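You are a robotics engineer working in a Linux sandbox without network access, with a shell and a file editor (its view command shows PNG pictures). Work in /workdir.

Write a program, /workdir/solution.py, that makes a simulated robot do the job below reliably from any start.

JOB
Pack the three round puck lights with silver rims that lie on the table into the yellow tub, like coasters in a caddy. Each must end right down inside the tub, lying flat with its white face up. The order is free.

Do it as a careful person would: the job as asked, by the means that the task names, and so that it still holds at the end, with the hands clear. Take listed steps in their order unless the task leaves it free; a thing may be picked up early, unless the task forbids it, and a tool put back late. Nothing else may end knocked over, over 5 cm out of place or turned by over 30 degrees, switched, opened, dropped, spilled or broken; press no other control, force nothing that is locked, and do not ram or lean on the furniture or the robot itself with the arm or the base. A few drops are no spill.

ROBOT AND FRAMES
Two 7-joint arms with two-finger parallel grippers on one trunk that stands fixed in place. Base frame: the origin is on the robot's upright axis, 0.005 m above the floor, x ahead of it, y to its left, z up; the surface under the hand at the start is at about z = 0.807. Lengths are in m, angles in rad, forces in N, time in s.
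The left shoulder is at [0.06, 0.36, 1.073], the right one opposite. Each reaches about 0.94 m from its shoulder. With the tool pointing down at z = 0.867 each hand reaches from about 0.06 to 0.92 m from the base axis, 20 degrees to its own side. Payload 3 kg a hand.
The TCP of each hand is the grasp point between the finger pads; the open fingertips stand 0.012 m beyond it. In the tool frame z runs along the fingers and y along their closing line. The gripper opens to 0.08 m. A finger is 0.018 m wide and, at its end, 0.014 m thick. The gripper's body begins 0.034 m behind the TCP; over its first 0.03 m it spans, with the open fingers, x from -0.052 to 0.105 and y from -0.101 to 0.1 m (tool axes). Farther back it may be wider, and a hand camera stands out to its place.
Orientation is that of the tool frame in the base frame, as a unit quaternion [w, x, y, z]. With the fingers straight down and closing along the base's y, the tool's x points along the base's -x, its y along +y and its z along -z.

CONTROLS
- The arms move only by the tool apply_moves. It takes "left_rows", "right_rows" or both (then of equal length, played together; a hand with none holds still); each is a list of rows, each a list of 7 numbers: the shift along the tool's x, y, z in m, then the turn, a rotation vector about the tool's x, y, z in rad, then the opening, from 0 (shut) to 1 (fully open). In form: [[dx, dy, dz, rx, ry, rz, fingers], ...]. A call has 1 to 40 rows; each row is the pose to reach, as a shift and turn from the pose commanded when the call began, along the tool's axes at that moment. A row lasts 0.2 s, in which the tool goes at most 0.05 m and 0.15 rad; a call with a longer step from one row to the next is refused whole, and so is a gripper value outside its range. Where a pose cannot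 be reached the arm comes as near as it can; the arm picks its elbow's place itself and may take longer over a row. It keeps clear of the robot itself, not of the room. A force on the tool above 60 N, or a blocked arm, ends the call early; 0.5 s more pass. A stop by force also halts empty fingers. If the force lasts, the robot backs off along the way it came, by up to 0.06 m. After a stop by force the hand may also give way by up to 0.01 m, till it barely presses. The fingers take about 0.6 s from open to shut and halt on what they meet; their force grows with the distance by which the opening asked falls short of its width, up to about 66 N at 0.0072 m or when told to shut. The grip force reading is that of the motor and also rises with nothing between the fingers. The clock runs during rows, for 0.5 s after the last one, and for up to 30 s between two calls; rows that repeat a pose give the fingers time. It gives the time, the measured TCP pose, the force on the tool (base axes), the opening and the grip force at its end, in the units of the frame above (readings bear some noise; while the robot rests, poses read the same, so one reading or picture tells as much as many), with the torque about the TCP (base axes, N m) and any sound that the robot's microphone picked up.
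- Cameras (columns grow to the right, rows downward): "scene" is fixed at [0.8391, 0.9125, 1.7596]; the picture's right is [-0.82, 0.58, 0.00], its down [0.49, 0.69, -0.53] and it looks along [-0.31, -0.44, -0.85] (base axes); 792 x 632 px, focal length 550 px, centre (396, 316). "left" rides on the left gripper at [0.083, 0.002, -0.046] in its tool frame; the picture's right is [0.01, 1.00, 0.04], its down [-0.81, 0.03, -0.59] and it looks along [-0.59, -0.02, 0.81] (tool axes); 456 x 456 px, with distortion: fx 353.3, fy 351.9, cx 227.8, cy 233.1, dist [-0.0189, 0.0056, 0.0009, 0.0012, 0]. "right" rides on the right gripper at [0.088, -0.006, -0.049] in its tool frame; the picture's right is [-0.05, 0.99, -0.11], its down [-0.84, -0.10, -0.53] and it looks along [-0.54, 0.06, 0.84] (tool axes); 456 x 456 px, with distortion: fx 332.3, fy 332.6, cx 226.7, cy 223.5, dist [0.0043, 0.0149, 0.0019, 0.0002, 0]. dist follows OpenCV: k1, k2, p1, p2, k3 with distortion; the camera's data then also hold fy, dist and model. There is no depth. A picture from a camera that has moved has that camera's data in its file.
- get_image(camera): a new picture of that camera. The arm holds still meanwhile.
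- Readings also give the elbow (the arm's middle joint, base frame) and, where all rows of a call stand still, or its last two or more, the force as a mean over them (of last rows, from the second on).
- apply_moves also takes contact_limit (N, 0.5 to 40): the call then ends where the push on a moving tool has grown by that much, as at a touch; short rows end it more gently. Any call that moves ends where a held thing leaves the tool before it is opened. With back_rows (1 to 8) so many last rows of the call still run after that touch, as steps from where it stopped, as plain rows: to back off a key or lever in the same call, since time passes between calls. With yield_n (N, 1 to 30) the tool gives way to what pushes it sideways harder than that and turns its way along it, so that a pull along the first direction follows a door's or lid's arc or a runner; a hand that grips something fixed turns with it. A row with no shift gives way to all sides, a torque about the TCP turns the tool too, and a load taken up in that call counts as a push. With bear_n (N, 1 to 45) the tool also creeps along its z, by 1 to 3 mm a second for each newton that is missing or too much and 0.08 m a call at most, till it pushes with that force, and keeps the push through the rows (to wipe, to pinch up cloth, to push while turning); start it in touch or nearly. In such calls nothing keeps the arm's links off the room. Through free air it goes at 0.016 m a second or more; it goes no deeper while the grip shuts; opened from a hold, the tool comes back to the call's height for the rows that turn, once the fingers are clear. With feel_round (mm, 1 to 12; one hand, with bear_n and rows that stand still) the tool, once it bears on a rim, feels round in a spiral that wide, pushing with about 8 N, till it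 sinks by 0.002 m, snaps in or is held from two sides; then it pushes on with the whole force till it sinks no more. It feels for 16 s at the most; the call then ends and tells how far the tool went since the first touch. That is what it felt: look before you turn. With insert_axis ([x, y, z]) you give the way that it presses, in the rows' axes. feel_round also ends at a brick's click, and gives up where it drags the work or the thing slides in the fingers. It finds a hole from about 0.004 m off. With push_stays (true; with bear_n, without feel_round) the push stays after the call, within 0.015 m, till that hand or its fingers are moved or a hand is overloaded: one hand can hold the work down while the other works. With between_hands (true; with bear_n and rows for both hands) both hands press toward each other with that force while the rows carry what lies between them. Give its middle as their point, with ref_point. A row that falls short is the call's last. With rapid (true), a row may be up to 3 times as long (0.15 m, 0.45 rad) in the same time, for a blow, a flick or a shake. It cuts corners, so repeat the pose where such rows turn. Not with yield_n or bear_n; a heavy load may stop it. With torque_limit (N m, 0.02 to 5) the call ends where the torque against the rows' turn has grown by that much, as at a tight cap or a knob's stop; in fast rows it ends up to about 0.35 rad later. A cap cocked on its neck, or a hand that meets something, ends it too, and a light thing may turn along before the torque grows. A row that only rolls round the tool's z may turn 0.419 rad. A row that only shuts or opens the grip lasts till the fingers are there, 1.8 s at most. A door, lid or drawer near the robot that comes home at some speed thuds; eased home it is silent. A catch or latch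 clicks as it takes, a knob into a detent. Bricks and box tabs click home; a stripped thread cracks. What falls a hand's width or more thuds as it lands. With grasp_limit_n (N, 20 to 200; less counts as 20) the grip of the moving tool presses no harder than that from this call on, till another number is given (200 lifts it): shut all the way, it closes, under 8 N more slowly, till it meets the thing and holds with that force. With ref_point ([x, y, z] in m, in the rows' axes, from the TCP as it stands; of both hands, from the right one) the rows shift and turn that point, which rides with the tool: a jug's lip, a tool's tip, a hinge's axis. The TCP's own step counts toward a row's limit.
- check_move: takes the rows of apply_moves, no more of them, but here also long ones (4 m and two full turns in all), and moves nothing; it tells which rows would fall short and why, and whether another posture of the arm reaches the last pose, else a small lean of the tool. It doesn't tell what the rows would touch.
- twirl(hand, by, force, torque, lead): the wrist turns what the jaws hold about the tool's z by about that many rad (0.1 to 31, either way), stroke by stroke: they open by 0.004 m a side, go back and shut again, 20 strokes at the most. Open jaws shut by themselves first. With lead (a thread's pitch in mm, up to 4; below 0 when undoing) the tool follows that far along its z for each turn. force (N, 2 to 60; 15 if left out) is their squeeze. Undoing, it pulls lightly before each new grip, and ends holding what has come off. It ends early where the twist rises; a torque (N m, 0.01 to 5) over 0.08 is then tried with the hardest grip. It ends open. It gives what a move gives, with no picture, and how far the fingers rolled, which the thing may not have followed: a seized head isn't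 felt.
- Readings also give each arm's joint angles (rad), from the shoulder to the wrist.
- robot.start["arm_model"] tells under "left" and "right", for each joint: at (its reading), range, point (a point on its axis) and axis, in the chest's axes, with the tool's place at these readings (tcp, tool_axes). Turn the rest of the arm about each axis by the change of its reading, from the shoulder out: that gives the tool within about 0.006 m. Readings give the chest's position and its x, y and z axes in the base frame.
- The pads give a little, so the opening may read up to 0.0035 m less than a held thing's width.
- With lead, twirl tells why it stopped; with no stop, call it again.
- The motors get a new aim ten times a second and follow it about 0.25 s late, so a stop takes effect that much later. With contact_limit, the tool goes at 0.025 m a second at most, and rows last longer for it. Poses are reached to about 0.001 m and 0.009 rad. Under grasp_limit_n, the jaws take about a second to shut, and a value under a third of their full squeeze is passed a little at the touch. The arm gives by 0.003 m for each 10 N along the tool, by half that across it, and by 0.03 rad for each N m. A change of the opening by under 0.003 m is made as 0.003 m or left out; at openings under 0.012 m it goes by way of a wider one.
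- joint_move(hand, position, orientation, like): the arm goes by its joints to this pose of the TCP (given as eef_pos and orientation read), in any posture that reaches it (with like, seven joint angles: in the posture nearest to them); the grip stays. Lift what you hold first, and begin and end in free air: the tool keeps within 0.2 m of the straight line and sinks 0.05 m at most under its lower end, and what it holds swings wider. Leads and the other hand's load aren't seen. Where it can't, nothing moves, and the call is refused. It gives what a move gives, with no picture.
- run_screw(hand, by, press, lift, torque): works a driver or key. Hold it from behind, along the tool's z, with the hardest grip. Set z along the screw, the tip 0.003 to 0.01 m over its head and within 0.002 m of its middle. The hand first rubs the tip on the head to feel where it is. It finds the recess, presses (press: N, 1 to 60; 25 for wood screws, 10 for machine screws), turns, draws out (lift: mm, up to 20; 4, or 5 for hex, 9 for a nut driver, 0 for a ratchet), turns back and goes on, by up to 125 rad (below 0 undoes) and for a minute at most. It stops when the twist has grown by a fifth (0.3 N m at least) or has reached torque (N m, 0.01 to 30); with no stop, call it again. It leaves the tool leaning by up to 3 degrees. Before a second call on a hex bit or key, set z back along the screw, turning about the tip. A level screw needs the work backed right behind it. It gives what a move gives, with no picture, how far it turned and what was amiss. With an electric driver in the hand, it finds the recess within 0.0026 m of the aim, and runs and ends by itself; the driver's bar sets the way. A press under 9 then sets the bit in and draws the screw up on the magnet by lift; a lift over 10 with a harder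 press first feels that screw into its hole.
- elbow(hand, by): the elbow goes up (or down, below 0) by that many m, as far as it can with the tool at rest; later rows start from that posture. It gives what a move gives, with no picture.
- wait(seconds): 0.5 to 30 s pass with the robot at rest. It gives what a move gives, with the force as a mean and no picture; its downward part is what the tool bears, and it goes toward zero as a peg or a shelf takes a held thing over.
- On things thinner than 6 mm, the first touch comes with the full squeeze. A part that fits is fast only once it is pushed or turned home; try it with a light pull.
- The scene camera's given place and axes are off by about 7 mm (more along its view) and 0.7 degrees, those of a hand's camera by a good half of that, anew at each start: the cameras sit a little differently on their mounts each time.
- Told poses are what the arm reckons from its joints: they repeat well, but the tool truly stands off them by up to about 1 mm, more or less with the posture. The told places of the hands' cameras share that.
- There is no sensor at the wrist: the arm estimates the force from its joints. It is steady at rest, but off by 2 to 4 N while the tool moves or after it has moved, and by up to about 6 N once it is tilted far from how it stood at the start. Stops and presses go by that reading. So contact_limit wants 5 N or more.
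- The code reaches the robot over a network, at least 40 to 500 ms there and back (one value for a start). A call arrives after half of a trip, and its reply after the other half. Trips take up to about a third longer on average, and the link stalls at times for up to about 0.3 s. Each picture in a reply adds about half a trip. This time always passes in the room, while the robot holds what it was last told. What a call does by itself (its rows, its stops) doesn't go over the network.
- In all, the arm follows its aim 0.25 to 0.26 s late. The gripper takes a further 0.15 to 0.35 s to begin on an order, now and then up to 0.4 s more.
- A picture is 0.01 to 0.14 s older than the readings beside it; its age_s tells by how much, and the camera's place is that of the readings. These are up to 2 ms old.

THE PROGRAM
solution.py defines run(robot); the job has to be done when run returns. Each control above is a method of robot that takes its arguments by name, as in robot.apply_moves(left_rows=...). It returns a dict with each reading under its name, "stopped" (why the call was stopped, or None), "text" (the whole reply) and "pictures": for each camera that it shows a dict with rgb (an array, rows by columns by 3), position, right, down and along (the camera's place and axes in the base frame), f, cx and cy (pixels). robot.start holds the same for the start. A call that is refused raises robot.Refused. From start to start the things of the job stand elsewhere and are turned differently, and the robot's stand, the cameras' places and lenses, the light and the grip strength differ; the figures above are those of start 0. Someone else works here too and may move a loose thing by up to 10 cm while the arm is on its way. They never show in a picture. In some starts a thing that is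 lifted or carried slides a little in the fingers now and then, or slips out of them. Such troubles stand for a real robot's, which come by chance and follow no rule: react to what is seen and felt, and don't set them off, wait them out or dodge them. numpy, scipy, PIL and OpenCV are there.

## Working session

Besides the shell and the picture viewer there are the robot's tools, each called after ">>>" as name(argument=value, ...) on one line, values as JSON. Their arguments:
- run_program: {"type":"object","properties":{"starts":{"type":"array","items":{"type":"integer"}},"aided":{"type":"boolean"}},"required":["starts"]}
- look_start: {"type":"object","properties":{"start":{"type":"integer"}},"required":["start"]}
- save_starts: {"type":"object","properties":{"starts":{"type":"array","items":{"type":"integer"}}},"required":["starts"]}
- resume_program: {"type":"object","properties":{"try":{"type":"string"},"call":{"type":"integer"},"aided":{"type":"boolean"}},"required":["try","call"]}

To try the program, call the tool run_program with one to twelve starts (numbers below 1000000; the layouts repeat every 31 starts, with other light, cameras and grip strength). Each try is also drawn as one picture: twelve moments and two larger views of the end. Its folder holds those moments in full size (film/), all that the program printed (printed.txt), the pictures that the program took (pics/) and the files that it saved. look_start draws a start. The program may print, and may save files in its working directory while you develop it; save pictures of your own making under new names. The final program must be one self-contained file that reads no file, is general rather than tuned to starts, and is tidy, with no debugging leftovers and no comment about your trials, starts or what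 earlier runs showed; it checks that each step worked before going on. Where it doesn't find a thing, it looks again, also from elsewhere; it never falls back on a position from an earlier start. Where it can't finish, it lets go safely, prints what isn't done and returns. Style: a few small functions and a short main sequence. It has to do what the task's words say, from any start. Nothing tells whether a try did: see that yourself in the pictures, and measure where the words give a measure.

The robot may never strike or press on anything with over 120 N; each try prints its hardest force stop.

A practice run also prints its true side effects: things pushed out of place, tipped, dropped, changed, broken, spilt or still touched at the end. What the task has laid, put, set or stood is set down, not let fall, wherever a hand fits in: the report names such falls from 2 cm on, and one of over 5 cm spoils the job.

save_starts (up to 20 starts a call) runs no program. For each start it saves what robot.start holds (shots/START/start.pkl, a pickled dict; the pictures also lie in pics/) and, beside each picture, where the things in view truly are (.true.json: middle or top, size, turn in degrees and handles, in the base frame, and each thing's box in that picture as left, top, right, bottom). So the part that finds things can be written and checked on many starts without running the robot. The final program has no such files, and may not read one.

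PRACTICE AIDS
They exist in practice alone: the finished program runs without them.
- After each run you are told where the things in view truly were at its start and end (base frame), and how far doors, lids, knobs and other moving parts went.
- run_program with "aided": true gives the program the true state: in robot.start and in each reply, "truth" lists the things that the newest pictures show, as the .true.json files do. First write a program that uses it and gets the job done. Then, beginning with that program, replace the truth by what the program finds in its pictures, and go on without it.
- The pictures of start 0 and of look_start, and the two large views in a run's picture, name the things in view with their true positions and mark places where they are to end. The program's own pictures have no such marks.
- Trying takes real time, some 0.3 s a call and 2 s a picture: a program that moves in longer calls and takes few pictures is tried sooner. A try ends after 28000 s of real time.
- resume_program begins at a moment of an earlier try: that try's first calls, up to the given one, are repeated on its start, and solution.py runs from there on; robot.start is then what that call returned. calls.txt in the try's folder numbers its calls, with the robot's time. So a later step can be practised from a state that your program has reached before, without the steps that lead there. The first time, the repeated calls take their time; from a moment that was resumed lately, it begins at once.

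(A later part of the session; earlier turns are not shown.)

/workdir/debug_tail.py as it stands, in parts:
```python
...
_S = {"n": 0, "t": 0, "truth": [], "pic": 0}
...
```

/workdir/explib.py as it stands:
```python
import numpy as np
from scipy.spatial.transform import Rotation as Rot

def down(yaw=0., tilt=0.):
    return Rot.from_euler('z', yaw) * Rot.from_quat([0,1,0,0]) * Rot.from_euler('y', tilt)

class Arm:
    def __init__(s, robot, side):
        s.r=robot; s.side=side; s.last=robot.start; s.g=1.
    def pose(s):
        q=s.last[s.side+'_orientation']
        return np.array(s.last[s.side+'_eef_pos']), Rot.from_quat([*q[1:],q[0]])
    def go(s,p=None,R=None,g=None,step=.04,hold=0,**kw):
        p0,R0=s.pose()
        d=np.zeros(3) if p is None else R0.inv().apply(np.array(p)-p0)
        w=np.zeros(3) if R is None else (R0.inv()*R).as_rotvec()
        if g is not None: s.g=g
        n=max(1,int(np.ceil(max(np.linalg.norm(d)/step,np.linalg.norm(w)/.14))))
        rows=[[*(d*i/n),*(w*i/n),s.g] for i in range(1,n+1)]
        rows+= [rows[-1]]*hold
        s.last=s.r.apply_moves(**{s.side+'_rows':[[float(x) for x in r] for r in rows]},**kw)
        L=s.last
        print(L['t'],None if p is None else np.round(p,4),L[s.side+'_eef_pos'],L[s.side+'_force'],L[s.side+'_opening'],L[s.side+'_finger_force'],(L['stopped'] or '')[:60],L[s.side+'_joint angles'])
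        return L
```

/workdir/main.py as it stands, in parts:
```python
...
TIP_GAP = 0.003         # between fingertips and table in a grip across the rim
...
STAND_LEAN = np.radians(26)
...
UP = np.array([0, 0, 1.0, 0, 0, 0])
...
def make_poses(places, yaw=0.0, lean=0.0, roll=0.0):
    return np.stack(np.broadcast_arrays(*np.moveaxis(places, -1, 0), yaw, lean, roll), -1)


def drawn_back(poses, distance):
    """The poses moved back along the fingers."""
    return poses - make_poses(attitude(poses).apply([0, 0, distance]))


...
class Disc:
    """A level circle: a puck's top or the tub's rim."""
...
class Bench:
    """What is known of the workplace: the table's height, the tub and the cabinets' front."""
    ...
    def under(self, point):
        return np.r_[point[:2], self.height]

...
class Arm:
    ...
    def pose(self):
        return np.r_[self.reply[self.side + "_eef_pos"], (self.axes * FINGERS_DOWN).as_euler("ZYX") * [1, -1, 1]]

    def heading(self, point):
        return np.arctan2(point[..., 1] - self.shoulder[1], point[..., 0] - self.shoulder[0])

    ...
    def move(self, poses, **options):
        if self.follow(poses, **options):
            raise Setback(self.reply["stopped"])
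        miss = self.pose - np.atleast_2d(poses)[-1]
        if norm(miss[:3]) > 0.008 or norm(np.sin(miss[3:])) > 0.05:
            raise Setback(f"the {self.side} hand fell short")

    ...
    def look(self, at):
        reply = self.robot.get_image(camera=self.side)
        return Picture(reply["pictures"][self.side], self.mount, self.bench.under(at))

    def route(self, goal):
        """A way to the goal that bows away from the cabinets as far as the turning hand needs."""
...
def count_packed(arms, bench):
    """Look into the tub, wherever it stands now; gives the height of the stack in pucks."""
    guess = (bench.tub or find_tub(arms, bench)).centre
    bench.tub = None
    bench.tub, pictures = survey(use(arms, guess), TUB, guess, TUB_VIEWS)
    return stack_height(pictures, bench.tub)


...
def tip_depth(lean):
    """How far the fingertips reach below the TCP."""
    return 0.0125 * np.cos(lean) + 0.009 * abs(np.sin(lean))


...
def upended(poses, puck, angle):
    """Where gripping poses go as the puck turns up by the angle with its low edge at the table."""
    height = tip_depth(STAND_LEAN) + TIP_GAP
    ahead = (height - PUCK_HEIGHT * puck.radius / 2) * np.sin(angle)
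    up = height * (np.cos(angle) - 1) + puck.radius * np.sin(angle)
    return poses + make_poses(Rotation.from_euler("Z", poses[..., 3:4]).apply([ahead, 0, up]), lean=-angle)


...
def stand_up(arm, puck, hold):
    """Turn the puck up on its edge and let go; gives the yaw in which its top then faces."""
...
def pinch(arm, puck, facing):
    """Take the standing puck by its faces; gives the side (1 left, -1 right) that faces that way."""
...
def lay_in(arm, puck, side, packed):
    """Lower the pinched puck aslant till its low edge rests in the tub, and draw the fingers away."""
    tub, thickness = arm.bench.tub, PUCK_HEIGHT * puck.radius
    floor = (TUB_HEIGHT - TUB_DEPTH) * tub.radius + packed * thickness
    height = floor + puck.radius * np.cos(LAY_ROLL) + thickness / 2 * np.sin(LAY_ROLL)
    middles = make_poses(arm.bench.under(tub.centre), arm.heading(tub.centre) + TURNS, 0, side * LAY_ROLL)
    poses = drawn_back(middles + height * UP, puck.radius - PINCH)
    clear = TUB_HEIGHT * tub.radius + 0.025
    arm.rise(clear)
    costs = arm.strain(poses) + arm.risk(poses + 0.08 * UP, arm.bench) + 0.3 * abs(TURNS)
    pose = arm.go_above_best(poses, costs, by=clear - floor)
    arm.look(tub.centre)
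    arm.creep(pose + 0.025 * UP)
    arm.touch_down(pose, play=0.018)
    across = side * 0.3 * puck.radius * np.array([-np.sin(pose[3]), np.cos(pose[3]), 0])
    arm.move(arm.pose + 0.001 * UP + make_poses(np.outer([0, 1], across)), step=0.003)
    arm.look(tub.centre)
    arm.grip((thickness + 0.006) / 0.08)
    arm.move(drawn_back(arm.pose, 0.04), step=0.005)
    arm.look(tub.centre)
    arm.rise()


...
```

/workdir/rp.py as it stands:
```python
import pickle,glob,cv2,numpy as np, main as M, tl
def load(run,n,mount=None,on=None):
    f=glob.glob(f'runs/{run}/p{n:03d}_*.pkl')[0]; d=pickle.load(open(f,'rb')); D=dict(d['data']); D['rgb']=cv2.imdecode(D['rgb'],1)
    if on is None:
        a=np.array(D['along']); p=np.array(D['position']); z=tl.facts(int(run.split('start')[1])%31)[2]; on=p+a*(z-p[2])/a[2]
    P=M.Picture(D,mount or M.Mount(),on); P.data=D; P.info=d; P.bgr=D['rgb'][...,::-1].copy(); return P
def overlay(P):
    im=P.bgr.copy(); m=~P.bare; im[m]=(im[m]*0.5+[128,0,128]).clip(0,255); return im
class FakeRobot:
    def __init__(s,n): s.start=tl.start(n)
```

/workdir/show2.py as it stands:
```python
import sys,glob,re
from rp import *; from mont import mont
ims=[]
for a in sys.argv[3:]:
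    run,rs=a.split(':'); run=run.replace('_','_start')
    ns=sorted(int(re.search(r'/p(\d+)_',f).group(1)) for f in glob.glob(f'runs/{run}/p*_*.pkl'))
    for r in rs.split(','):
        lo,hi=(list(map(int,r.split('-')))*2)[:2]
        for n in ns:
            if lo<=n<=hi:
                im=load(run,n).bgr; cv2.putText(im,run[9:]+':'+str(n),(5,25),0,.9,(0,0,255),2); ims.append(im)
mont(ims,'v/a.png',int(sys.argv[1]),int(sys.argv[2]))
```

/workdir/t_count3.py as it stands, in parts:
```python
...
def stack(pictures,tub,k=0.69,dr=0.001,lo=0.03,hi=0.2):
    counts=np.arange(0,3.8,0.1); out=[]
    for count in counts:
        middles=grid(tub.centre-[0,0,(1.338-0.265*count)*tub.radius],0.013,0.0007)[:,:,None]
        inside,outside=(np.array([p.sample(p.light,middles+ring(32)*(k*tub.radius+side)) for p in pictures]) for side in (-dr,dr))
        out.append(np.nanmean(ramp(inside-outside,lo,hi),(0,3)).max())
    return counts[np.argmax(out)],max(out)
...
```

>>> run_program(starts=[12,16], aided=true)

```text
start 12: the program ran to its end; ended at 150 s after 113 calls; force stops 0; side effects: puck is still touched; picture: runs/020_start12/film.png
truly, at the start (base frame, m): puck light middle [0.519, -0.758, 0.838], turned 64.0 degrees; spare pot top [0.525, -0.467, 0.835], turned 154.0 degrees; puck light middle [0.468, -0.133, 0.838], turned -171.0 degrees; puck light middle [0.696, 0.031, 0.838], turned -9.0 degrees; sixteenth concealed hinge arm middle [0.413, 0.004, 0.841], turned to -0.0 degrees (shut 0.0, open 95.0); concealed hinge middle [0.407, 0.055, 0.839], turned -83.0 degrees; twelfth concealed hinge arm middle [0.558, -0.026, 0.841], turned to -0.0 degrees (shut 0.0, open 95.0); fifteenth concealed hinge arm middle [0.47, 0.106,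 0.841], turned to -0.0 degrees (shut 0.0, open 95.0); concealed hinge middle [0.569, 0.024, 0.839], turned -102.0 degrees; cabinet knob middle [0.601, -0.087, 0.844], turned -66.0 degrees; eleventh concealed hinge arm middle [0.539, 0.114, 0.841], turned to -0.0 degrees (shut 0.0, open 95.0); concealed hinge middle [0.46, 0.157, 0.839], turned -79.0 degrees; yellow tub middle [0.525, -0.467, 0.863], turned 154.0 degrees; eighth concealed hinge arm middle [0.636, 0.017, 0.841], turned to -0.0 degrees (shut 0.0, open 95.0); concealed hinge middle [0.53, 0.164, 0.839], turned -79.0 degrees; concealed hinge middle [0.622, 0.067, 0.839], turned -74.0 degrees
truly, at the end (base frame, m): puck light middle [0.582, -0.778, 0.838], turned 66.0 degrees; spare pot top [0.525, -0.467, 0.835], turned 154.0 degrees; puck light middle [0.468, -0.133, 0.838], turned -171.0 degrees; puck light middle [0.696, 0.031, 0.838], turned -9.0 degrees; foam packing block middle [0.75, -0.879, 0.851]; bar pull middle [0.652, -0.544, 0.836], turned -81.0 degrees; yellow tub middle [0.525, -0.467, 0.863], turned 154.0 degrees; bar pull middle [0.704, -0.454, 0.836], turned -36.0 degrees; concealed hinge middle [0.449, 0.264, 0.839], turned -88.0 degrees; fourteenth concealed hinge arm middle [0.451, 0.212, 0.841], turned to -0.0 degrees (shut 0.0, open 95.0); blue parts cabinet twelfth drawer middle [0.964, -0.61, 0.859], slid to 0.0 (shut 0.0, open 0.134); label printer middle [0.998, -0.824, 0.893], turned -84.0 degrees; tenth concealed hinge arm middle [0.519, 0.22, 0.841], turned to -0.0 degrees (shut 0.0, open 95.0); concealed hinge middle [0.46, 0.157, 0.839], turned -79.0 degrees
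truly, parts that move: sixteenth concealed hinge arm turns from 0 (shut) to 95 (open) degrees: -0 at the start, -0 to -0 on the way, -0 at the end; twelfth concealed hinge arm turns from 0 (shut) to 95 (open) degrees: -0 at the start, -0 to -0 on the way, -0 at the end; fifteenth concealed hinge arm turns from 0 (shut) to 95 (open) degrees: -0 at the start, -0 to -0 on the way, -0 at the end; eleventh concealed hinge arm turns from 0 (shut) to 95 (open) degrees: -0 at the start, -0 to -0 on the way, -0 at the end; eighth concealed hinge arm turns from 0 (shut) to 95 (open) degrees: -0 at the start, -0 to -0 on the way, -0 at the end; fourteenth concealed hinge arm turns from 0 (shut) to 95 (open) degrees: -0 at the start, -0 to -0 on the way, -0 at the end; tenth concealed hinge arm turns from 0 (shut) to 95 (open) degrees: -0 at the start, -0 to -0 on the way, -0 at the end; long pulls drawer slides from 0 (shut) to 134 (open) mm: 25.3 at the start, 25.3 to 25.3 on the way, 25.3 at the end

start 16: the program ran to its end; ended at 109 s after 104 calls; force stops 0; side effects: puck is still touched; picture: runs/020_start16/film.png
truly, at the start (base frame, m): puck light middle [0.476, -0.024, 0.935], turned 55.0 degrees; spare pot top [0.444, 0.331, 0.933], turned -127.0 degrees; puck light middle [0.664, 0.45, 0.935], turned -171.0 degrees; puck light middle [0.584, 0.701, 0.935], turned -2.0 degrees; yellow tub middle [0.444, 0.331, 0.966], turned -127.0 degrees; bar pull middle [0.479, 0.166, 0.947], turned -132.0 degrees; cabinet knob middle [0.49, 0.48, 0.943], turned -136.0 degrees; cabinet knob middle [0.515, 0.402, 0.943], turned -106.0 degrees; bar pull middle [0.616, 0.123, 0.934], turned -104.0 degrees; foam packing block middle [0.577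, -0.04, 0.95]; cabinet knob middle [0.582, 0.436, 0.943], turned -89.0 degrees; cabinet knob middle [0.514, 0.581, 0.943], turned -73.0 degrees; cabinet knob middle [0.592, 0.521, 0.943], turned -102.0 degrees; label printer power button middle [0.769, -0.051, 1.016], slid to -0.0 (shut 0.0, open 0.002); puck lights drawer middle [0.828, 0.227, 1.208], slid to 0.0273 (shut 0.0, open 0.151); blue parts cabinet ninth drawer middle [0.856, 0.226, 1.042], slid to 0.0 (shut 0.0, open 0.151)
truly, at the end (base frame, m): puck light middle [0.476, -0.024, 0.935], turned 55.0 degrees; puck light middle [0.664, 0.45, 0.935], turned -171.0 degrees; puck light middle [0.595, 0.614, 0.935], turned -1.0 degrees; cabinet knob middle [0.514, 0.581, 0.943], turned -73.0 degrees; cabinet knob middle [0.592, 0.521, 0.943], turned -102.0 degrees; yellow tub middle [0.444, 0.331, 0.966], turned -127.0 degrees; eighth concealed hinge arm middle [0.56, 0.975, 0.937], turned to -0.0 degrees (shut 0.0, open 95.0); twelfth concealed hinge arm middle [0.484, 0.977, 0.937], turned to -0.0 degrees (shut 0.0, open 95.0); short pulls drawer middle [0.867, 0.643, 1.208], slid to 0.0 (shut 0.0, open 0.151); concealed hinge middle [0.565, 1.025, 0.936], turned -96.0 degrees; sixteenth concealed hinge arm middle [0.401, 0.98, 0.937], turned to -0.0 degrees (shut 0.0, open 95.0); long pulls drawer middle [0.861, 0.435, 1.208], slid to 0.0 (shut 0.0, open 0.151); concealed hinge middle [0.487, 1.027, 0.936], turned -93.0 degrees
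truly, parts that move: label printer power button slides from 0 (shut) to 2 (open) mm: -0 at the start, -0 to -0 on the way, -0 at the end; puck lights drawer slides from 0 (shut) to 151 (open) mm: 27.3 at the start, 27.3 to 27.3 on the way, 27.3 at the end; blue parts cabinet ninth drawer slides from 0 (shut) to 151 (open) mm: 0 at the start, 0 to 0 on the way, 0 at the end; corner blocks drawer slides from 0 (shut) to 151 (open) mm: -0 at the start, -0 to -0 on the way, -0 at the end; long pulls drawer slides from 0 (shut) to 151 (open) mm: 0 at the start, 0 to 0 on the way, 0 at the end; driver bits drawer slides from 0 (shut) to 151 (open) mm: 0 at the start, 0 to 0 on the way, 0 at the end; blue parts cabinet twelfth drawer slides from 0 (shut) to 151 (open) mm: 0 at the start, 0 to 0 on the way, 0 at the end; black sticks drawer slides from 0 (shut) to 151 (open) mm: -0 at the start, -0 to -0 on the way, -0 at the end
```

```bash
cd /workdir && for s in 12 16; do grep -E 'stands|^  !|CRASH|Error|File' runs/020_start$s/printed.txt | cut -c1-220; grep -B8 CRASH runs/020_start$s/printed.txt | cut -c1-220; done
```

```text
  stands [inf inf inf inf inf inf inf inf inf inf inf inf]
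  stands [   inf    inf    inf 1.6948    inf    inf    inf    inf    inf 2.6534 0.1938 0.068 ]
CRASH Traceback (most recent call last):
  File "solution.py", line 835, in run
  File "solution.py", line 777, in run
  File "solution.py", line 761, in advance
  File "solution.py", line 819, in g
  File "solution.py", line 711, in stand_up
  File "solution.py", line 405, in move
  File "solution.py", line 390, in follow
ValueError: all the input arrays must have same number of dimensions, but the array at index 0 has 2 dimension(s) and the array at index 1 has 3 dimension(s)
  > spot #107-107 ('puck', array([ 0.582 , -0.7778,  0.844 ]), 0.0302, 1.0) | P[0.582,-0.778,0.838] P[0.468,-0.133,0.838] P[0.696,0.031,0.838] T[0.525,-0.467,0.863]
      #108 t=141.7 r [0.5823, -0.7775, 0.8813] F [2.1, -0.2, 1.2] op 0.0798 q [-1.415, 0.855, 0.798, 1.621, -0.161, 0.995, -1.761] 
  > spot #109-109 ('puck', array([ 0.5811, -0.7792,  0.844 ]), 0.0301, 0.98) | P[0.582,-0.778,0.838] P[0.468,-0.133,0.838] P[0.696,0.031,0.838] T[0.525,-0.467,0.863]
      #110 t=143.5 r [0.5828, -0.7779, 0.8675] F [2.8, 0.0, 1.7] op 0.0798 q [-1.403, 0.871, 0.78, 1.623, -0.171, 0.967, -1.752] 
      #111 t=147.0 r [0.5817, -0.7787, 0.847] F [2.4, 0.3, 0.7] op 0.0798 q [-1.391, 0.906, 0.763, 1.616, -0.18, 0.946, -1.77] stopped in row 14 (right hand): the force on the tool changed by as much as was asked; the co
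      #112 t=148.0 r [0.5824, -0.777, 0.8496] F [2.4, 0.7, 0.1] op 0.0798 q [-1.393, 0.901, 0.764, 1.62, -0.176, 0.948, -1.768] 
      #113 t=150.0 r [0.5823, -0.7771, 0.8497] F [2.5, 0.7, 0.2] op 0.0602 q [-1.393, 0.901, 0.764, 1.62, -0.176, 0.948, -1.768] 
  > pick #104-113 (array([ 0.5823, -0.7771,  0.8497,  1.0734,  0.4534,  0.0003]), 'table 0.8318') | P[0.582,-0.778,0.838] P[0.468,-0.133,0.838] P[0.696,0.031,0.838] T[0.525,-0.467,0.863]
CRASH Traceback (most recent call last):
  stands [2.9538 7.6528    inf    inf    inf    inf 2.72   0.9792 0.7174 0.4556 0.1938 0.2289]
  ! spot #55-55 no puck is seen near [0.58 0.7  0.94] | P[0.476,-0.024,0.935] P[0.664,0.45,0.935] P[0.595,0.614,0.935]
  ! pick #50-55 no puck is seen near [0.58 0.7  0.94] | P[0.476,-0.024,0.935] P[0.664,0.45,0.935] P[0.595,0.614,0.935]
  ! stand_up #50-55 no puck is seen near [0.58 0.7  0.94] | P[0.476,-0.024,0.935] P[0.664,0.45,0.935] P[0.595,0.614,0.935]
  stands [   inf    inf    inf    inf    inf    inf    inf    inf    inf 1.9266 1.7054 1.7336]
CRASH Traceback (most recent call last):
  File "solution.py", line 835, in run
  File "solution.py", line 777, in run
  File "solution.py", line 761, in advance
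  File "solution.py", line 819, in g
  File "solution.py", line 711, in stand_up
  File "solution.py", line 405, in move
  File "solution.py", line 390, in follow
ValueError: all the input arrays must have same number of dimensions, but the array at index 0 has 2 dimension(s) and the array at index 1 has 3 dimension(s)
  > spot #98-98 ('puck', array([0.5934, 0.6166, 0.9395]), 0.0362, 1.0) | P[0.476,-0.024,0.935] P[0.664,0.45,0.935] P[0.595,0.614,0.935] T[0.444,0.331,0.966]
      #99 t=101.6 l [0.5949, 0.6159, 0.9759] F [-1.0, -0.8, 3.4] op 0.0799 q [0.483, 0.405, -0.883, 2.0, -0.185, 0.918, 1.77] 
  > spot #100-100 ('puck', array([0.5925, 0.6183, 0.9395]), 0.0375, 0.96) | P[0.476,-0.024,0.935] P[0.664,0.45,0.935] P[0.595,0.614,0.935] T[0.444,0.331,0.966]
      #101 t=103.2 l [0.5944, 0.6155, 0.9618] F [-1.2, -0.5, 2.5] op 0.0799 q [0.466, 0.429, -0.866, 2.005, -0.164, 0.899, 1.763] 
      #102 t=106.3 l [0.5953, 0.6144, 0.9439] F [-0.9, -0.1, 2.1] op 0.0799 q [0.454, 0.461, -0.85, 2.019, -0.15, 0.855, 1.772] stopped in row 12 (left hand): the force on the tool changed by as much as was asked; the co
      #103 t=107.1 l [0.5941, 0.6157, 0.947] F [-0.3, -1.0, 1.8] op 0.0799 q [0.452, 0.456, -0.85, 2.014, -0.148, 0.867, 1.763] 
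      #104 t=109.1 l [0.5938, 0.6161, 0.947] F [0.3, -1.6, 2.0] op 0.0721 q [0.452, 0.454, -0.85, 2.016, -0.15, 0.867, 1.763] 
  > pick #95-104 (array([0.5938, 0.6161, 0.947 , 2.0146, 0.4529, 0.0046]), 'table 0.9287') | P[0.476,-0.024,0.935] P[0.664,0.45,0.935] P[0.595,0.614,0.935] T[0.444,0.331,0.966]
CRASH Traceback (most recent call last):
```

```bash
cd /workdir && python3 - <<'E'
s=open('main.py').read()
s=s.replace('''    return poses + make_poses(Rotation.from_euler("Z", poses[..., 3:4]).apply([ahead, 0, up]), lean=-angle)
''','''    return shifted(poses, ahead, 0, up) - [0, 0, 0, 0, angle, 0]
''')
s=s.replace('''def drawn_back(poses''','''def shifted(poses, ahead, left, up):
    cos, sin = np.cos(poses[..., 3]), np.sin(poses[..., 3])
    return poses + make_poses(np.stack([cos * ahead - sin * left, sin * ahead + cos * left, up + 0 * cos], -1))


def drawn_back(poses''')
s=s.replace('''    across = side * 0.3 * puck.radius * np.array([-np.sin(pose[3]), np.cos(pose[3]), 0])
    arm.move(arm.pose + 0.001 * UP + make_poses(np.outer([0, 1], across)), step=0.003)
''','''    arm.move([shifted(arm.pose, 0, side * share * puck.radius, 0.001) for share in (0, 0.3)], step=0.003)
''')
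open('main.py','w').write(s)
E
cat > exp_stand.py <<'E'

def _things(robot, name):
    return [t for t in _S['truth'] if t['name']==name]
def _run(robot):
    bench = Bench(0.9)
    arms = [Arm(robot, side, bench) for side in ("left", "right")]
    arm=min(arms,key=lambda a:a.reply[a.side+'_opening']); arm.fingers=0.0
    bench.height=arm.pose[2]-TIP_GAP-tip_depth(STAND_LEAN)
    robot.get_image(camera='scene'); robot.get_image(camera=arm.side)
    t=_things(robot,'yellow tub')[0]; print(t)
    p=min(_things(robot,'puck light'),key=lambda t:norm(t['centre']-arm.pose[:3])); print(p)
    R={1:0.0302,0:0.0365}[int(arm.side=='right')]
    bench.tub=Disc(np.r_[t['centre'][:2],t['foot_top_z'][1]],R/0.7)
    puck=Disc(np.r_[arm.pose[:2],bench.height+0.37*R],R)
    global pick
    pick=lambda a,p,h:a.pose
    f=stand_up(arm,puck,None)
    robot.get_image(camera='scene'); print(_things(robot,'puck light'))
    side=pinch(arm,puck,f)
    lay_in(arm,puck,side,0)
    print(count_packed(arms,bench)); print(_things(robot,'puck light'))
E
cat main.py debug_tail.py exp_stand.py > solution.py; python3 - <<'E'
import pickle
d=pickle.load(open('/workdir/runs/020_start12/p109_right.pkl','rb')); print(d['reply'].keys())
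E
grep -n "start" explib.py | head
```

```text
dict_keys(['stopped', 'text', 't', 'left_eef_pos', 'left_orientation', 'left_force', 'left_wrist_torque', 'left_opening', 'left_finger_force', 'left_joint angles', 'left_elbow', 'right_eef_pos', 'right_orientation', 'right_force', 'right_wrist_torque', 'right_opening', 'right_finger_force', 'right_joint angles', 'right_elbow', "right joints allow a turn about the tool's z of", 'chest position', 'chest axes'])
9:        s.r=robot; s.side=side; s.last=robot.start; s.g=1.
```

>>> resume_program(try="020_start12", call=113, aided=true)

```text
start 12: the program ran to its end; ended at 150 s after 0 calls; force stops 0; side effects: puck is still touched; picture: runs/021_start12/film.png
truly, at the start (base frame, m): puck light middle [0.519, -0.758, 0.838], turned 64.0 degrees; spare pot top [0.525, -0.467, 0.835], turned 154.0 degrees; puck light middle [0.468, -0.133, 0.838], turned -171.0 degrees; puck light middle [0.696, 0.031, 0.838], turned -9.0 degrees; sixteenth concealed hinge arm middle [0.413, 0.004, 0.841], turned to -0.0 degrees (shut 0.0, open 95.0); concealed hinge middle [0.407, 0.055, 0.839], turned -83.0 degrees; twelfth concealed hinge arm middle [0.558, -0.026, 0.841], turned to -0.0 degrees (shut 0.0, open 95.0); fifteenth concealed hinge arm middle [0.47, 0.106, 0.841], turned to -0.0 degrees (shut 0.0, open 95.0); concealed hinge middle [0.569, 0.024, 0.839], turned -102.0 degrees; cabinet knob middle [0.601, -0.087, 0.844], turned -66.0 degrees; eleventh concealed hinge arm middle [0.539, 0.114, 0.841], turned to -0.0 degrees (shut 0.0, open 95.0); concealed hinge middle [0.46, 0.157, 0.839], turned -79.0 degrees; yellow tub middle [0.525, -0.467, 0.863], turned 154.0 degrees; eighth concealed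 hinge arm middle [0.636, 0.017, 0.841], turned to -0.0 degrees (shut 0.0, open 95.0); concealed hinge middle [0.53, 0.164, 0.839], turned -79.0 degrees; concealed hinge middle [0.622, 0.067, 0.839], turned -74.0 degrees
truly, at the end (base frame, m): puck light middle [0.582, -0.778, 0.838], turned 66.0 degrees; spare pot top [0.525, -0.467, 0.835], turned 154.0 degrees; puck light middle [0.468, -0.133, 0.838], turned -171.0 degrees; puck light middle [0.696, 0.031, 0.838], turned -9.0 degrees; foam packing block middle [0.75, -0.879, 0.851]; bar pull middle [0.652, -0.544, 0.836], turned -81.0 degrees; yellow tub middle [0.525, -0.467, 0.863], turned 154.0 degrees; bar pull middle [0.704, -0.454, 0.836], turned -36.0 degrees; concealed hinge middle [0.449, 0.264, 0.839], turned -88.0 degrees; fourteenth concealed hinge arm middle [0.451, 0.212, 0.841], turned to -0.0 degrees (shut 0.0, open 95.0); blue parts cabinet twelfth drawer middle [0.964, -0.61, 0.859], slid to 0.0 (shut 0.0, open 0.134); label printer middle [0.998, -0.824, 0.893], turned -84.0 degrees; tenth concealed hinge arm middle [0.519, 0.22, 0.841], turned to -0.0 degrees (shut 0.0, open 95.0); concealed hinge middle [0.46, 0.157, 0.839], turned -79.0 degrees
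truly, parts that move: sixteenth concealed hinge arm turns from 0 (shut) to 95 (open) degrees: -0 at the start, -0 to -0 on the way, -0 at the end; twelfth concealed hinge arm turns from 0 (shut) to 95 (open) degrees: -0 at the start, -0 to -0 on the way, -0 at the end; fifteenth concealed hinge arm turns from 0 (shut) to 95 (open) degrees: -0 at the start, -0 to -0 on the way, -0 at the end; eleventh concealed hinge arm turns from 0 (shut) to 95 (open) degrees: -0 at the start, -0 to -0 on the way, -0 at the end; eighth concealed hinge arm turns from 0 (shut) to 95 (open) degrees: -0 at the start, -0 to -0 on the way, -0 at the end; fourteenth concealed hinge arm turns from 0 (shut) to 95 (open) degrees: -0 at the start, -0 to -0 on the way, -0 at the end; tenth concealed hinge arm turns from 0 (shut) to 95 (open) degrees: -0 at the start, -0 to -0 on the way, -0 at the end; long pulls drawer slides from 0 (shut) to 134 (open) mm: 25.3 at the start, 25.3 to 25.3 on the way, 25.3 at the end
```

```bash
cd /workdir && head -20 runs/021_start12/printed.txt | cut -c1-200
```

```text
CRASH Traceback (most recent call last):
  File "solution.py", line 839, in run
    try: _run(_Proxy(robot))
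         ~~~~^^^^^^^^^^^^^^^
  File "solution.py", line 847, in _run
    arms = [Arm(robot, side, bench) for side in ("left", "right")]
            ~~~^^^^^^^^^^^^^^^^^^^^
  File "solution.py", line 347, in __init__
    self.eye = self.axes.inv().apply(robot.start["pictures"][side]["position"] - self.pose[:3])
                                     ~~~~~~~~~~~~~~~~~~~~~~~^^^^^^
KeyError: 'left'

cpu 0
                                                                                                                                                                                                        
```

```bash
cd /workdir && sed -i 's/^    bench = Bench(0.9)/    bench = Bench(0.9); robot.start=dict(robot.start); robot.start["pictures"]={c:robot.get_image(camera=c)["pictures"][c] for c in ("left","right")}/' exp_stand.py && cat main.py debug_tail.py exp_stand.py > solution.py
```

```text
(no output)
```

>>> resume_program(try="020_start12", call=113, aided=true)

```text
start 12: the program ran to its end; ended at 203 s after 35 calls; force stops 0; side effects: none; picture: runs/022_start12/film.png
truly, at the start (base frame, m): puck light middle [0.519, -0.758, 0.838], turned 64.0 degrees; spare pot top [0.525, -0.467, 0.835], turned 154.0 degrees; puck light middle [0.468, -0.133, 0.838], turned -171.0 degrees; puck light middle [0.696, 0.031, 0.838], turned -9.0 degrees; sixteenth concealed hinge arm middle [0.413, 0.004, 0.841], turned to -0.0 degrees (shut 0.0, open 95.0); concealed hinge middle [0.407, 0.055, 0.839], turned -83.0 degrees; twelfth concealed hinge arm middle [0.558, -0.026, 0.841], turned to -0.0 degrees (shut 0.0, open 95.0); fifteenth concealed hinge arm middle [0.47, 0.106, 0.841], turned to -0.0 degrees (shut 0.0, open 95.0); concealed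 hinge middle [0.569, 0.024, 0.839], turned -102.0 degrees; cabinet knob middle [0.601, -0.087, 0.844], turned -66.0 degrees; eleventh concealed hinge arm middle [0.539, 0.114, 0.841], turned to -0.0 degrees (shut 0.0, open 95.0); concealed hinge middle [0.46, 0.157, 0.839], turned -79.0 degrees; yellow tub middle [0.525, -0.467, 0.863], turned 154.0 degrees; eighth concealed hinge arm middle [0.636, 0.017, 0.841], turned to -0.0 degrees (shut 0.0, open 95.0); concealed hinge middle [0.53, 0.164, 0.839], turned -79.0 degrees; concealed hinge middle [0.622, 0.067, 0.839], turned -74.0 degrees
truly, at the end (base frame, m): puck light middle [0.517, -0.463, 0.841], turned 69.0 degrees; spare pot top [0.517, -0.468, 0.835], turned 156.0 degrees; puck light middle [0.468, -0.133, 0.838], turned -171.0 degrees; puck light middle [0.696, 0.031, 0.838], turned -9.0 degrees; yellow tub middle [0.517, -0.468, 0.863], turned 156.0 degrees; bar pull middle [0.652, -0.544, 0.836], turned -81.0 degrees; bar pull middle [0.704, -0.454, 0.836], turned -36.0 degrees; cabinet knob middle [0.62, -0.271, 0.844], turned -93.0 degrees; cabinet knob middle [0.701, -0.289, 0.844], turned -40.0 degrees; cabinet knob middle [0.603, -0.223, 0.844], turned -128.0 degrees; cabinet knob middle [0.681, -0.203, 0.844], turned -42.0 degrees; bar pull middle [0.88, -0.432, 1.067], turned -84.0 degrees; cabinet knob middle [0.601, -0.087, 0.844], turned -66.0 degrees; long pulls drawer middle [0.919, -0.428, 1.08], slid to 0.0253 (shut 0.0, open 0.134); concealed hinge middle [0.437, 0.37, 0.839], turned -87.0 degrees; driver bits drawer middle [0.944, -0.425, 0.933], slid to 0.0 (shut 0.0, open 0.134)
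truly, parts that move: sixteenth concealed hinge arm turns from 0 (shut) to 95 (open) degrees: -0 at the start, -0 to -0 on the way, -0 at the end; twelfth concealed hinge arm turns from 0 (shut) to 95 (open) degrees: -0 at the start, -0 to -0 on the way, -0 at the end; fifteenth concealed hinge arm turns from 0 (shut) to 95 (open) degrees: -0 at the start, -0 to -0 on the way, -0 at the end; eleventh concealed hinge arm turns from 0 (shut) to 95 (open) degrees: -0 at the start, -0 to -0 on the way, -0 at the end; eighth concealed hinge arm turns from 0 (shut) to 95 (open) degrees: -0 at the start, -0 to -0 on the way, -0 at the end; thirteenth concealed hinge arm turns from 0 (shut) to 95 (open) degrees: -0 at the start, -0 to -0 on the way, -0 at the end; ninth concealed hinge arm turns from 0 (shut) to 95 (open) degrees: -0 at the start, -0 to -0 on the way, -0 at the end; fourteenth concealed hinge arm turns from 0 (shut) to 95 (open) degrees: -0 at the start, -0 to -0 on the way, -0 at the end
```

```bash
cd /workdir && head -60 runs/022_start12/printed.txt | cut -c1-230
```

```text
{'name': 'yellow tub', 'centre': [0.525, -0.467, 0.863], 'size': [0.088, 0.086, 0.062], 'yaw': 154.0, 'tilt': 0, 'foot_top_z': [0.832, 0.894]}
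{'name': 'puck light', 'centre': [0.582, -0.778, 0.838], 'size': [0.062, 0.062, 0.011], 'yaw': 66.0, 'tilt': 0, 'foot_top_z': [0.832, 0.843]}
      #5 t=155.2 r [0.5881, -0.7667, 0.8737] F [2.5, 0.3, -0.2] op 0.0602 q [-0.525, 0.766, 0.147, 1.627, -1.265, 1.368, -0.761] 
      #6 t=157.8 r [0.588, -0.7655, 0.8616] F [2.8, 0.1, 2.2] op 0.0602 q [-0.52, 0.784, 0.141, 1.627, -1.274, 1.354, -0.749] stopped in row 9 (right hand): the force on the tool changed by as much as was asked; the commanded pose
      #7 t=159.3 r [0.588, -0.7655, 0.8615] F [3.0, 0.1, 1.6] op 0.0801 q [-0.517, 0.787, 0.138, 1.625, -1.278, 1.36, -0.745] 
      #8 t=161.9 r [0.5878, -0.7657, 0.9512] F [2.3, 0.0, -0.5] op 0.0801 q [-0.513, 0.62, 0.14, 1.674, -1.23, 1.398, -0.859] 
  > stand_up #4-8 (np.float64(1.0733709352014138), 'table 0.8316') | P[0.574,-0.771,0.862]/90 P[0.468,-0.133,0.838] P[0.696,0.031,0.838] T[0.525,-0.467,0.863]
[{'name': 'puck light', 'centre': [0.574, -0.771, 0.862], 'size': [0.062, 0.062, 0.011], 'yaw': -29.0, 'tilt': 90, 'foot_top_z': [0.824, 0.9]}, {'name': 'puck light', 'centre': [0.468, -0.133, 0.838], 'size': [0.062, 0.062, 0.011]
      #10 t=166.1 r [0.5826, -0.777, 0.9445] F [1.8, 0.2, 0.9] op 0.0801 q [-0.894, 0.508, 0.255, 1.709, -0.152, 0.946, -0.084] 
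      #12 t=169.6 r [0.5831, -0.7775, 0.8838] F [2.2, 1.0, -0.3] op 0.0801 q [-0.904, 0.604, 0.262, 1.728, -0.199, 0.838, -0.058] 
      #13 t=171.6 r [0.5832, -0.7772, 0.8834] F [2.0, 0.9, 0.1] op 0.0115 q [-0.902, 0.604, 0.262, 1.728, -0.199, 0.838, -0.058] 
  > pinch #9-13 (np.float64(1.0), 'table 0.8316') | P[0.574,-0.772,0.862]/90 P[0.468,-0.133,0.838] P[0.696,0.031,0.838] T[0.525,-0.467,0.863]
      #14 t=173.2 r [0.5829, -0.7768, 0.97] F [3.3, -0.5, 0.7] op 0.0115 q [-0.909, 0.476, 0.276, 1.688, -0.15, 0.998, -0.087] 
      #16 t=176.1 r [0.523, -0.4762, 0.9674] F [2.0, -0.6, 0.2] op 0.0115 q [-0.895, -0.009, 0.511, 2.375, 0.597, 0.946, -0.555] 
      #18 t=179.6 r [0.5229, -0.4772, 0.9099] F [1.5, -0.6, 0.7] op 0.0115 q [-0.869, 0.122, 0.506, 2.403, 0.583, 0.792, -0.586] 
      #19 t=182.8 r [0.5228, -0.4777, 0.8917] F [2.3, -2.3, 0.2] op 0.0115 q [-0.941, 0.176, 0.578, 2.41, 0.569, 0.735, -0.597] stopped in row 12 (right hand): the force on the tool changed by as much as was asked; the commanded p
      #20 t=184.3 r [0.5248, -0.4687, 0.8926] F [2.7, -1.9, -0.1] op 0.0115 q [-0.929, 0.169, 0.586, 2.417, 0.581, 0.726, -0.586] 
      #22 t=186.3 r [0.5248, -0.4687, 0.8926] F [2.7, -2.1, 0.4] op 0.0174 q [-0.929, 0.169, 0.586, 2.417, 0.579, 0.726, -0.586] 
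      #23 t=188.8 r [0.5211, -0.4861, 0.9282] F [2.8, 0.5, 0.9] op 0.0174 q [-0.953, 0.084, 0.564, 2.395, 0.576, 0.841, -0.588] 
      #25 t=190.2 r [0.5206, -0.486, 0.9466] F [3.4, -0.5, 1.9] op 0.0174 q [-0.953, 0.038, 0.56, 2.386, 0.581, 0.892, -0.578] 
  > lay_in #13-25 (None, 'table 0.8316') | P[0.517,-0.463,0.841] P[0.468,-0.133,0.838] P[0.696,0.031,0.838] T[0.517,-0.468,0.863]
      #26 t=192.3 l [0.2994, 0.4687, 1.1991] F [1.3, -0.2, 0.6] op 0.0801 q [0.312, -1.087, -0.422, 2.499, -0.374, 1.684, 0.063] 
      #28 t=195.6 r [0.5267, -0.5029, 0.9754] F [2.7, -0.5, 2.3] op 0.0174 q [-0.92, -0.007, 0.578, 2.327, 0.206, 0.916, 0.972] 
  > spot #29-29 ('tub', array([ 0.5158, -0.4722,  0.894 ]), 0.0437, 0.98) | P[0.517,-0.463,0.841] P[0.468,-0.133,0.838] P[0.696,0.031,0.838] T[0.517,-0.468,0.863]
      #31 t=199.1 r [0.5641, -0.487, 0.9781] F [3.2, -1.9, -0.6] op 0.0174 q [-0.942, 0.155, 0.712, 2.138, -0.113, 1.061, 0.072] 
  > spot #32-32 ('tub', array([ 0.5208, -0.4714,  0.894 ]), 0.0433, 1.0) | P[0.517,-0.463,0.841] P[0.468,-0.133,0.838] P[0.696,0.031,0.838] T[0.517,-0.468,0.863]
      #34 t=202.6 r [0.5427, -0.4436, 0.9747] F [1.4, -1.5, 1.2] op 0.0174 q [-0.897, -0.002, 0.771, 2.323, -0.201, 0.911, -0.979] 
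  > spot #35-35 ('tub', array([ 0.5205, -0.4667,  0.894 ]), 0.0433, 1.0) | P[0.517,-0.463,0.841] P[0.468,-0.133,0.838] P[0.696,0.031,0.838] T[0.517,-0.468,0.863]
  > triangulate #35-35 ('tub', array([ 0.5175, -0.4687,  0.8963]), 0.0426, 'cost 1.1', array([ 0.0017, -0.0023, -0.0011,  0.0014,  0.001 ,  0.0001])) | P[0.517,-0.463,0.841] P[0.468,-0.133,0.838] P[0.696,0.031,0.838] T[0.517,-0.46
  > count_packed #25-35 1.0500000000000003 | P[0.517,-0.463,0.841] P[0.468,-0.133,0.838] P[0.696,0.031,0.838] T[0.517,-0.468,0.863]
1.0500000000000003
[{'name': 'puck light', 'centre': [0.517, -0.463, 0.841], 'size': [0.062, 0.062, 0.011], 'yaw': 69.0, 'tilt': 0, 'foot_top_z': [0.835, 0.847]}, {'name': 'puck light', 'centre': [0.468, -0.133, 0.838], 'size': [0.062, 0.062, 0.011]
cpu 1
                                                                                                                                                                                                                                      
```

```bash
cd /workdir && python3 show2.py 4 400 022_12:9-35
```

```text
(no output)
```

View /workdir/v/a.png

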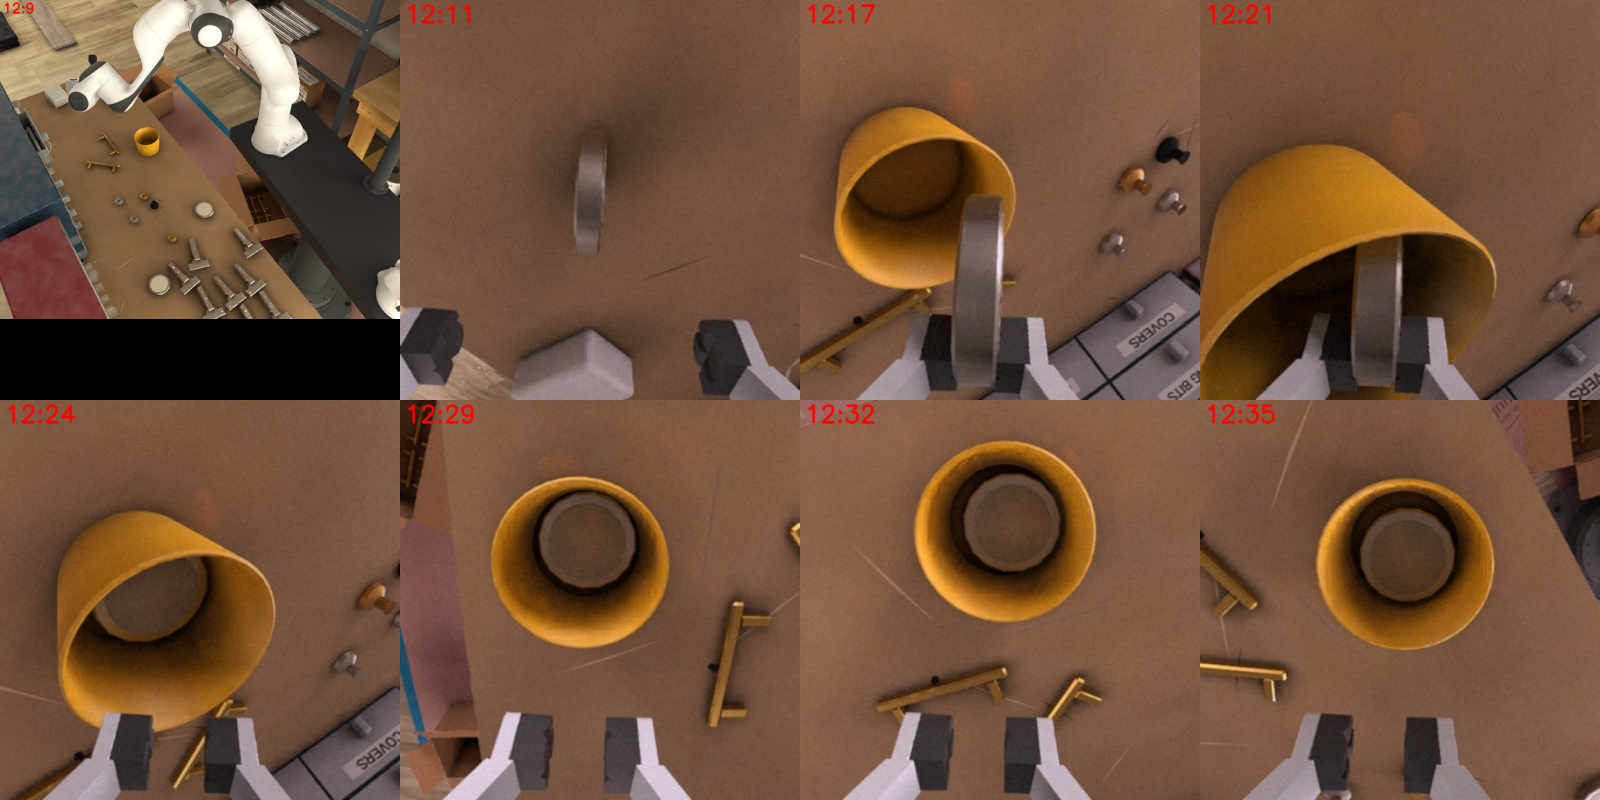

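```bash
cd /workdir && python3 - <<'E'
s=open('exp_stand.py').read()
s=s.replace('''    side=pinch(arm,puck,f)
''','''    sd=np.sign(f-arm.heading(puck.centre))
    for roll,dist in ((-40,0.12),(-40,0.28),(40,0.12),(40,0.28)):
        arm.move(arm.route(drawn_back(make_poses(bench.under(puck.centre),f-sd*np.pi/2,0,sd*np.radians(roll))+R*UP,dist))); arm.look(puck.centre)
    side=pinch(arm,puck,f)
''')
open('exp_stand.py','w').write(s)
E
cat main.py debug_tail.py exp_stand.py > solution.py
```

```text
(no output)
```

>>> resume_program(try="020_start16", call=104, aided=true)

```text
start 16: the program ran to its end; ended at 171 s after 43 calls; force stops 0; side effects: none; picture: runs/023_start16/film.png
truly, at the start (base frame, m): puck light middle [0.476, -0.024, 0.935], turned 55.0 degrees; spare pot top [0.444, 0.331, 0.933], turned -127.0 degrees; puck light middle [0.664, 0.45, 0.935], turned -171.0 degrees; puck light middle [0.584, 0.701, 0.935], turned -2.0 degrees; yellow tub middle [0.444, 0.331, 0.966], turned -127.0 degrees; bar pull middle [0.479, 0.166, 0.947], turned -132.0 degrees; cabinet knob middle [0.49, 0.48, 0.943], turned -136.0 degrees; cabinet knob middle [0.515, 0.402, 0.943], turned -106.0 degrees; bar pull middle [0.616, 0.123, 0.934], turned -104.0 degrees; foam packing block middle [0.577, -0.04, 0.95]; cabinet knob middle [0.582, 0.436, 0.943], turned -89.0 degrees; cabinet knob middle [0.514, 0.581, 0.943], turned -73.0 degrees; cabinet knob middle [0.592, 0.521, 0.943], turned -102.0 degrees; label printer power button middle [0.769, -0.051, 1.016], slid to -0.0 (shut 0.0, open 0.002); puck lights drawer middle [0.828, 0.227, 1.208], slid to 0.0273 (shut 0.0, open 0.151); blue parts cabinet ninth drawer middle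 [0.856, 0.226, 1.042], slid to 0.0 (shut 0.0, open 0.151)
truly, at the end (base frame, m): puck light middle [0.476, -0.024, 0.935], turned 55.0 degrees; spare pot top [0.452, 0.328, 0.933], turned -128.0 degrees; puck light middle [0.664, 0.45, 0.935], turned -171.0 degrees; puck light middle [0.453, 0.322, 0.94], turned -10.0 degrees; yellow tub middle [0.452, 0.328, 0.966], turned -128.0 degrees; cabinet knob middle [0.515, 0.402, 0.943], turned -106.0 degrees; cabinet knob middle [0.49, 0.48, 0.943], turned -136.0 degrees; cabinet knob middle [0.582, 0.436, 0.943], turned -89.0 degrees; bar pull middle [0.479, 0.166, 0.947], turned -132.0 degrees; cabinet knob middle [0.592, 0.521, 0.943], turned -102.0 degrees; cabinet knob middle [0.514, 0.581, 0.943], turned -73.0 degrees; bar pull middle [0.616, 0.123, 0.934], turned -104.0 degrees; puck lights drawer middle [0.828, 0.227, 1.208], slid to 0.0273 (shut 0.0, open 0.151); long pulls drawer middle [0.861, 0.435, 1.208], slid to 0.0 (shut 0.0, open 0.151); foam packing block middle [0.577, -0.04, 0.95]
truly, parts that move: label printer power button slides from 0 (shut) to 2 (open) mm: -0 at the start, -0 to -0 on the way, -0 at the end; puck lights drawer slides from 0 (shut) to 151 (open) mm: 27.3 at the start, 27.3 to 27.3 on the way, 27.3 at the end; blue parts cabinet ninth drawer slides from 0 (shut) to 151 (open) mm: 0 at the start, 0 to 0 on the way, 0 at the end; driver bits drawer slides from 0 (shut) to 151 (open) mm: 0 at the start, 0 to 0 on the way, 0 at the end; long pulls drawer slides from 0 (shut) to 151 (open) mm: 0 at the start, 0 to 0 on the way, 0 at the end; blue parts cabinet twelfth drawer slides from 0 (shut) to 151 (open) mm: 0 at the start, 0 to 0 on the way, 0 at the end; black sticks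 drawer slides from 0 (shut) to 151 (open) mm: -0 at the start, -0 to -0 on the way, -0 at the end; boring bits drawer slides from 0 (shut) to 151 (open) mm: 0 at the start, 0 to 0 on the way, 0 at the end
```

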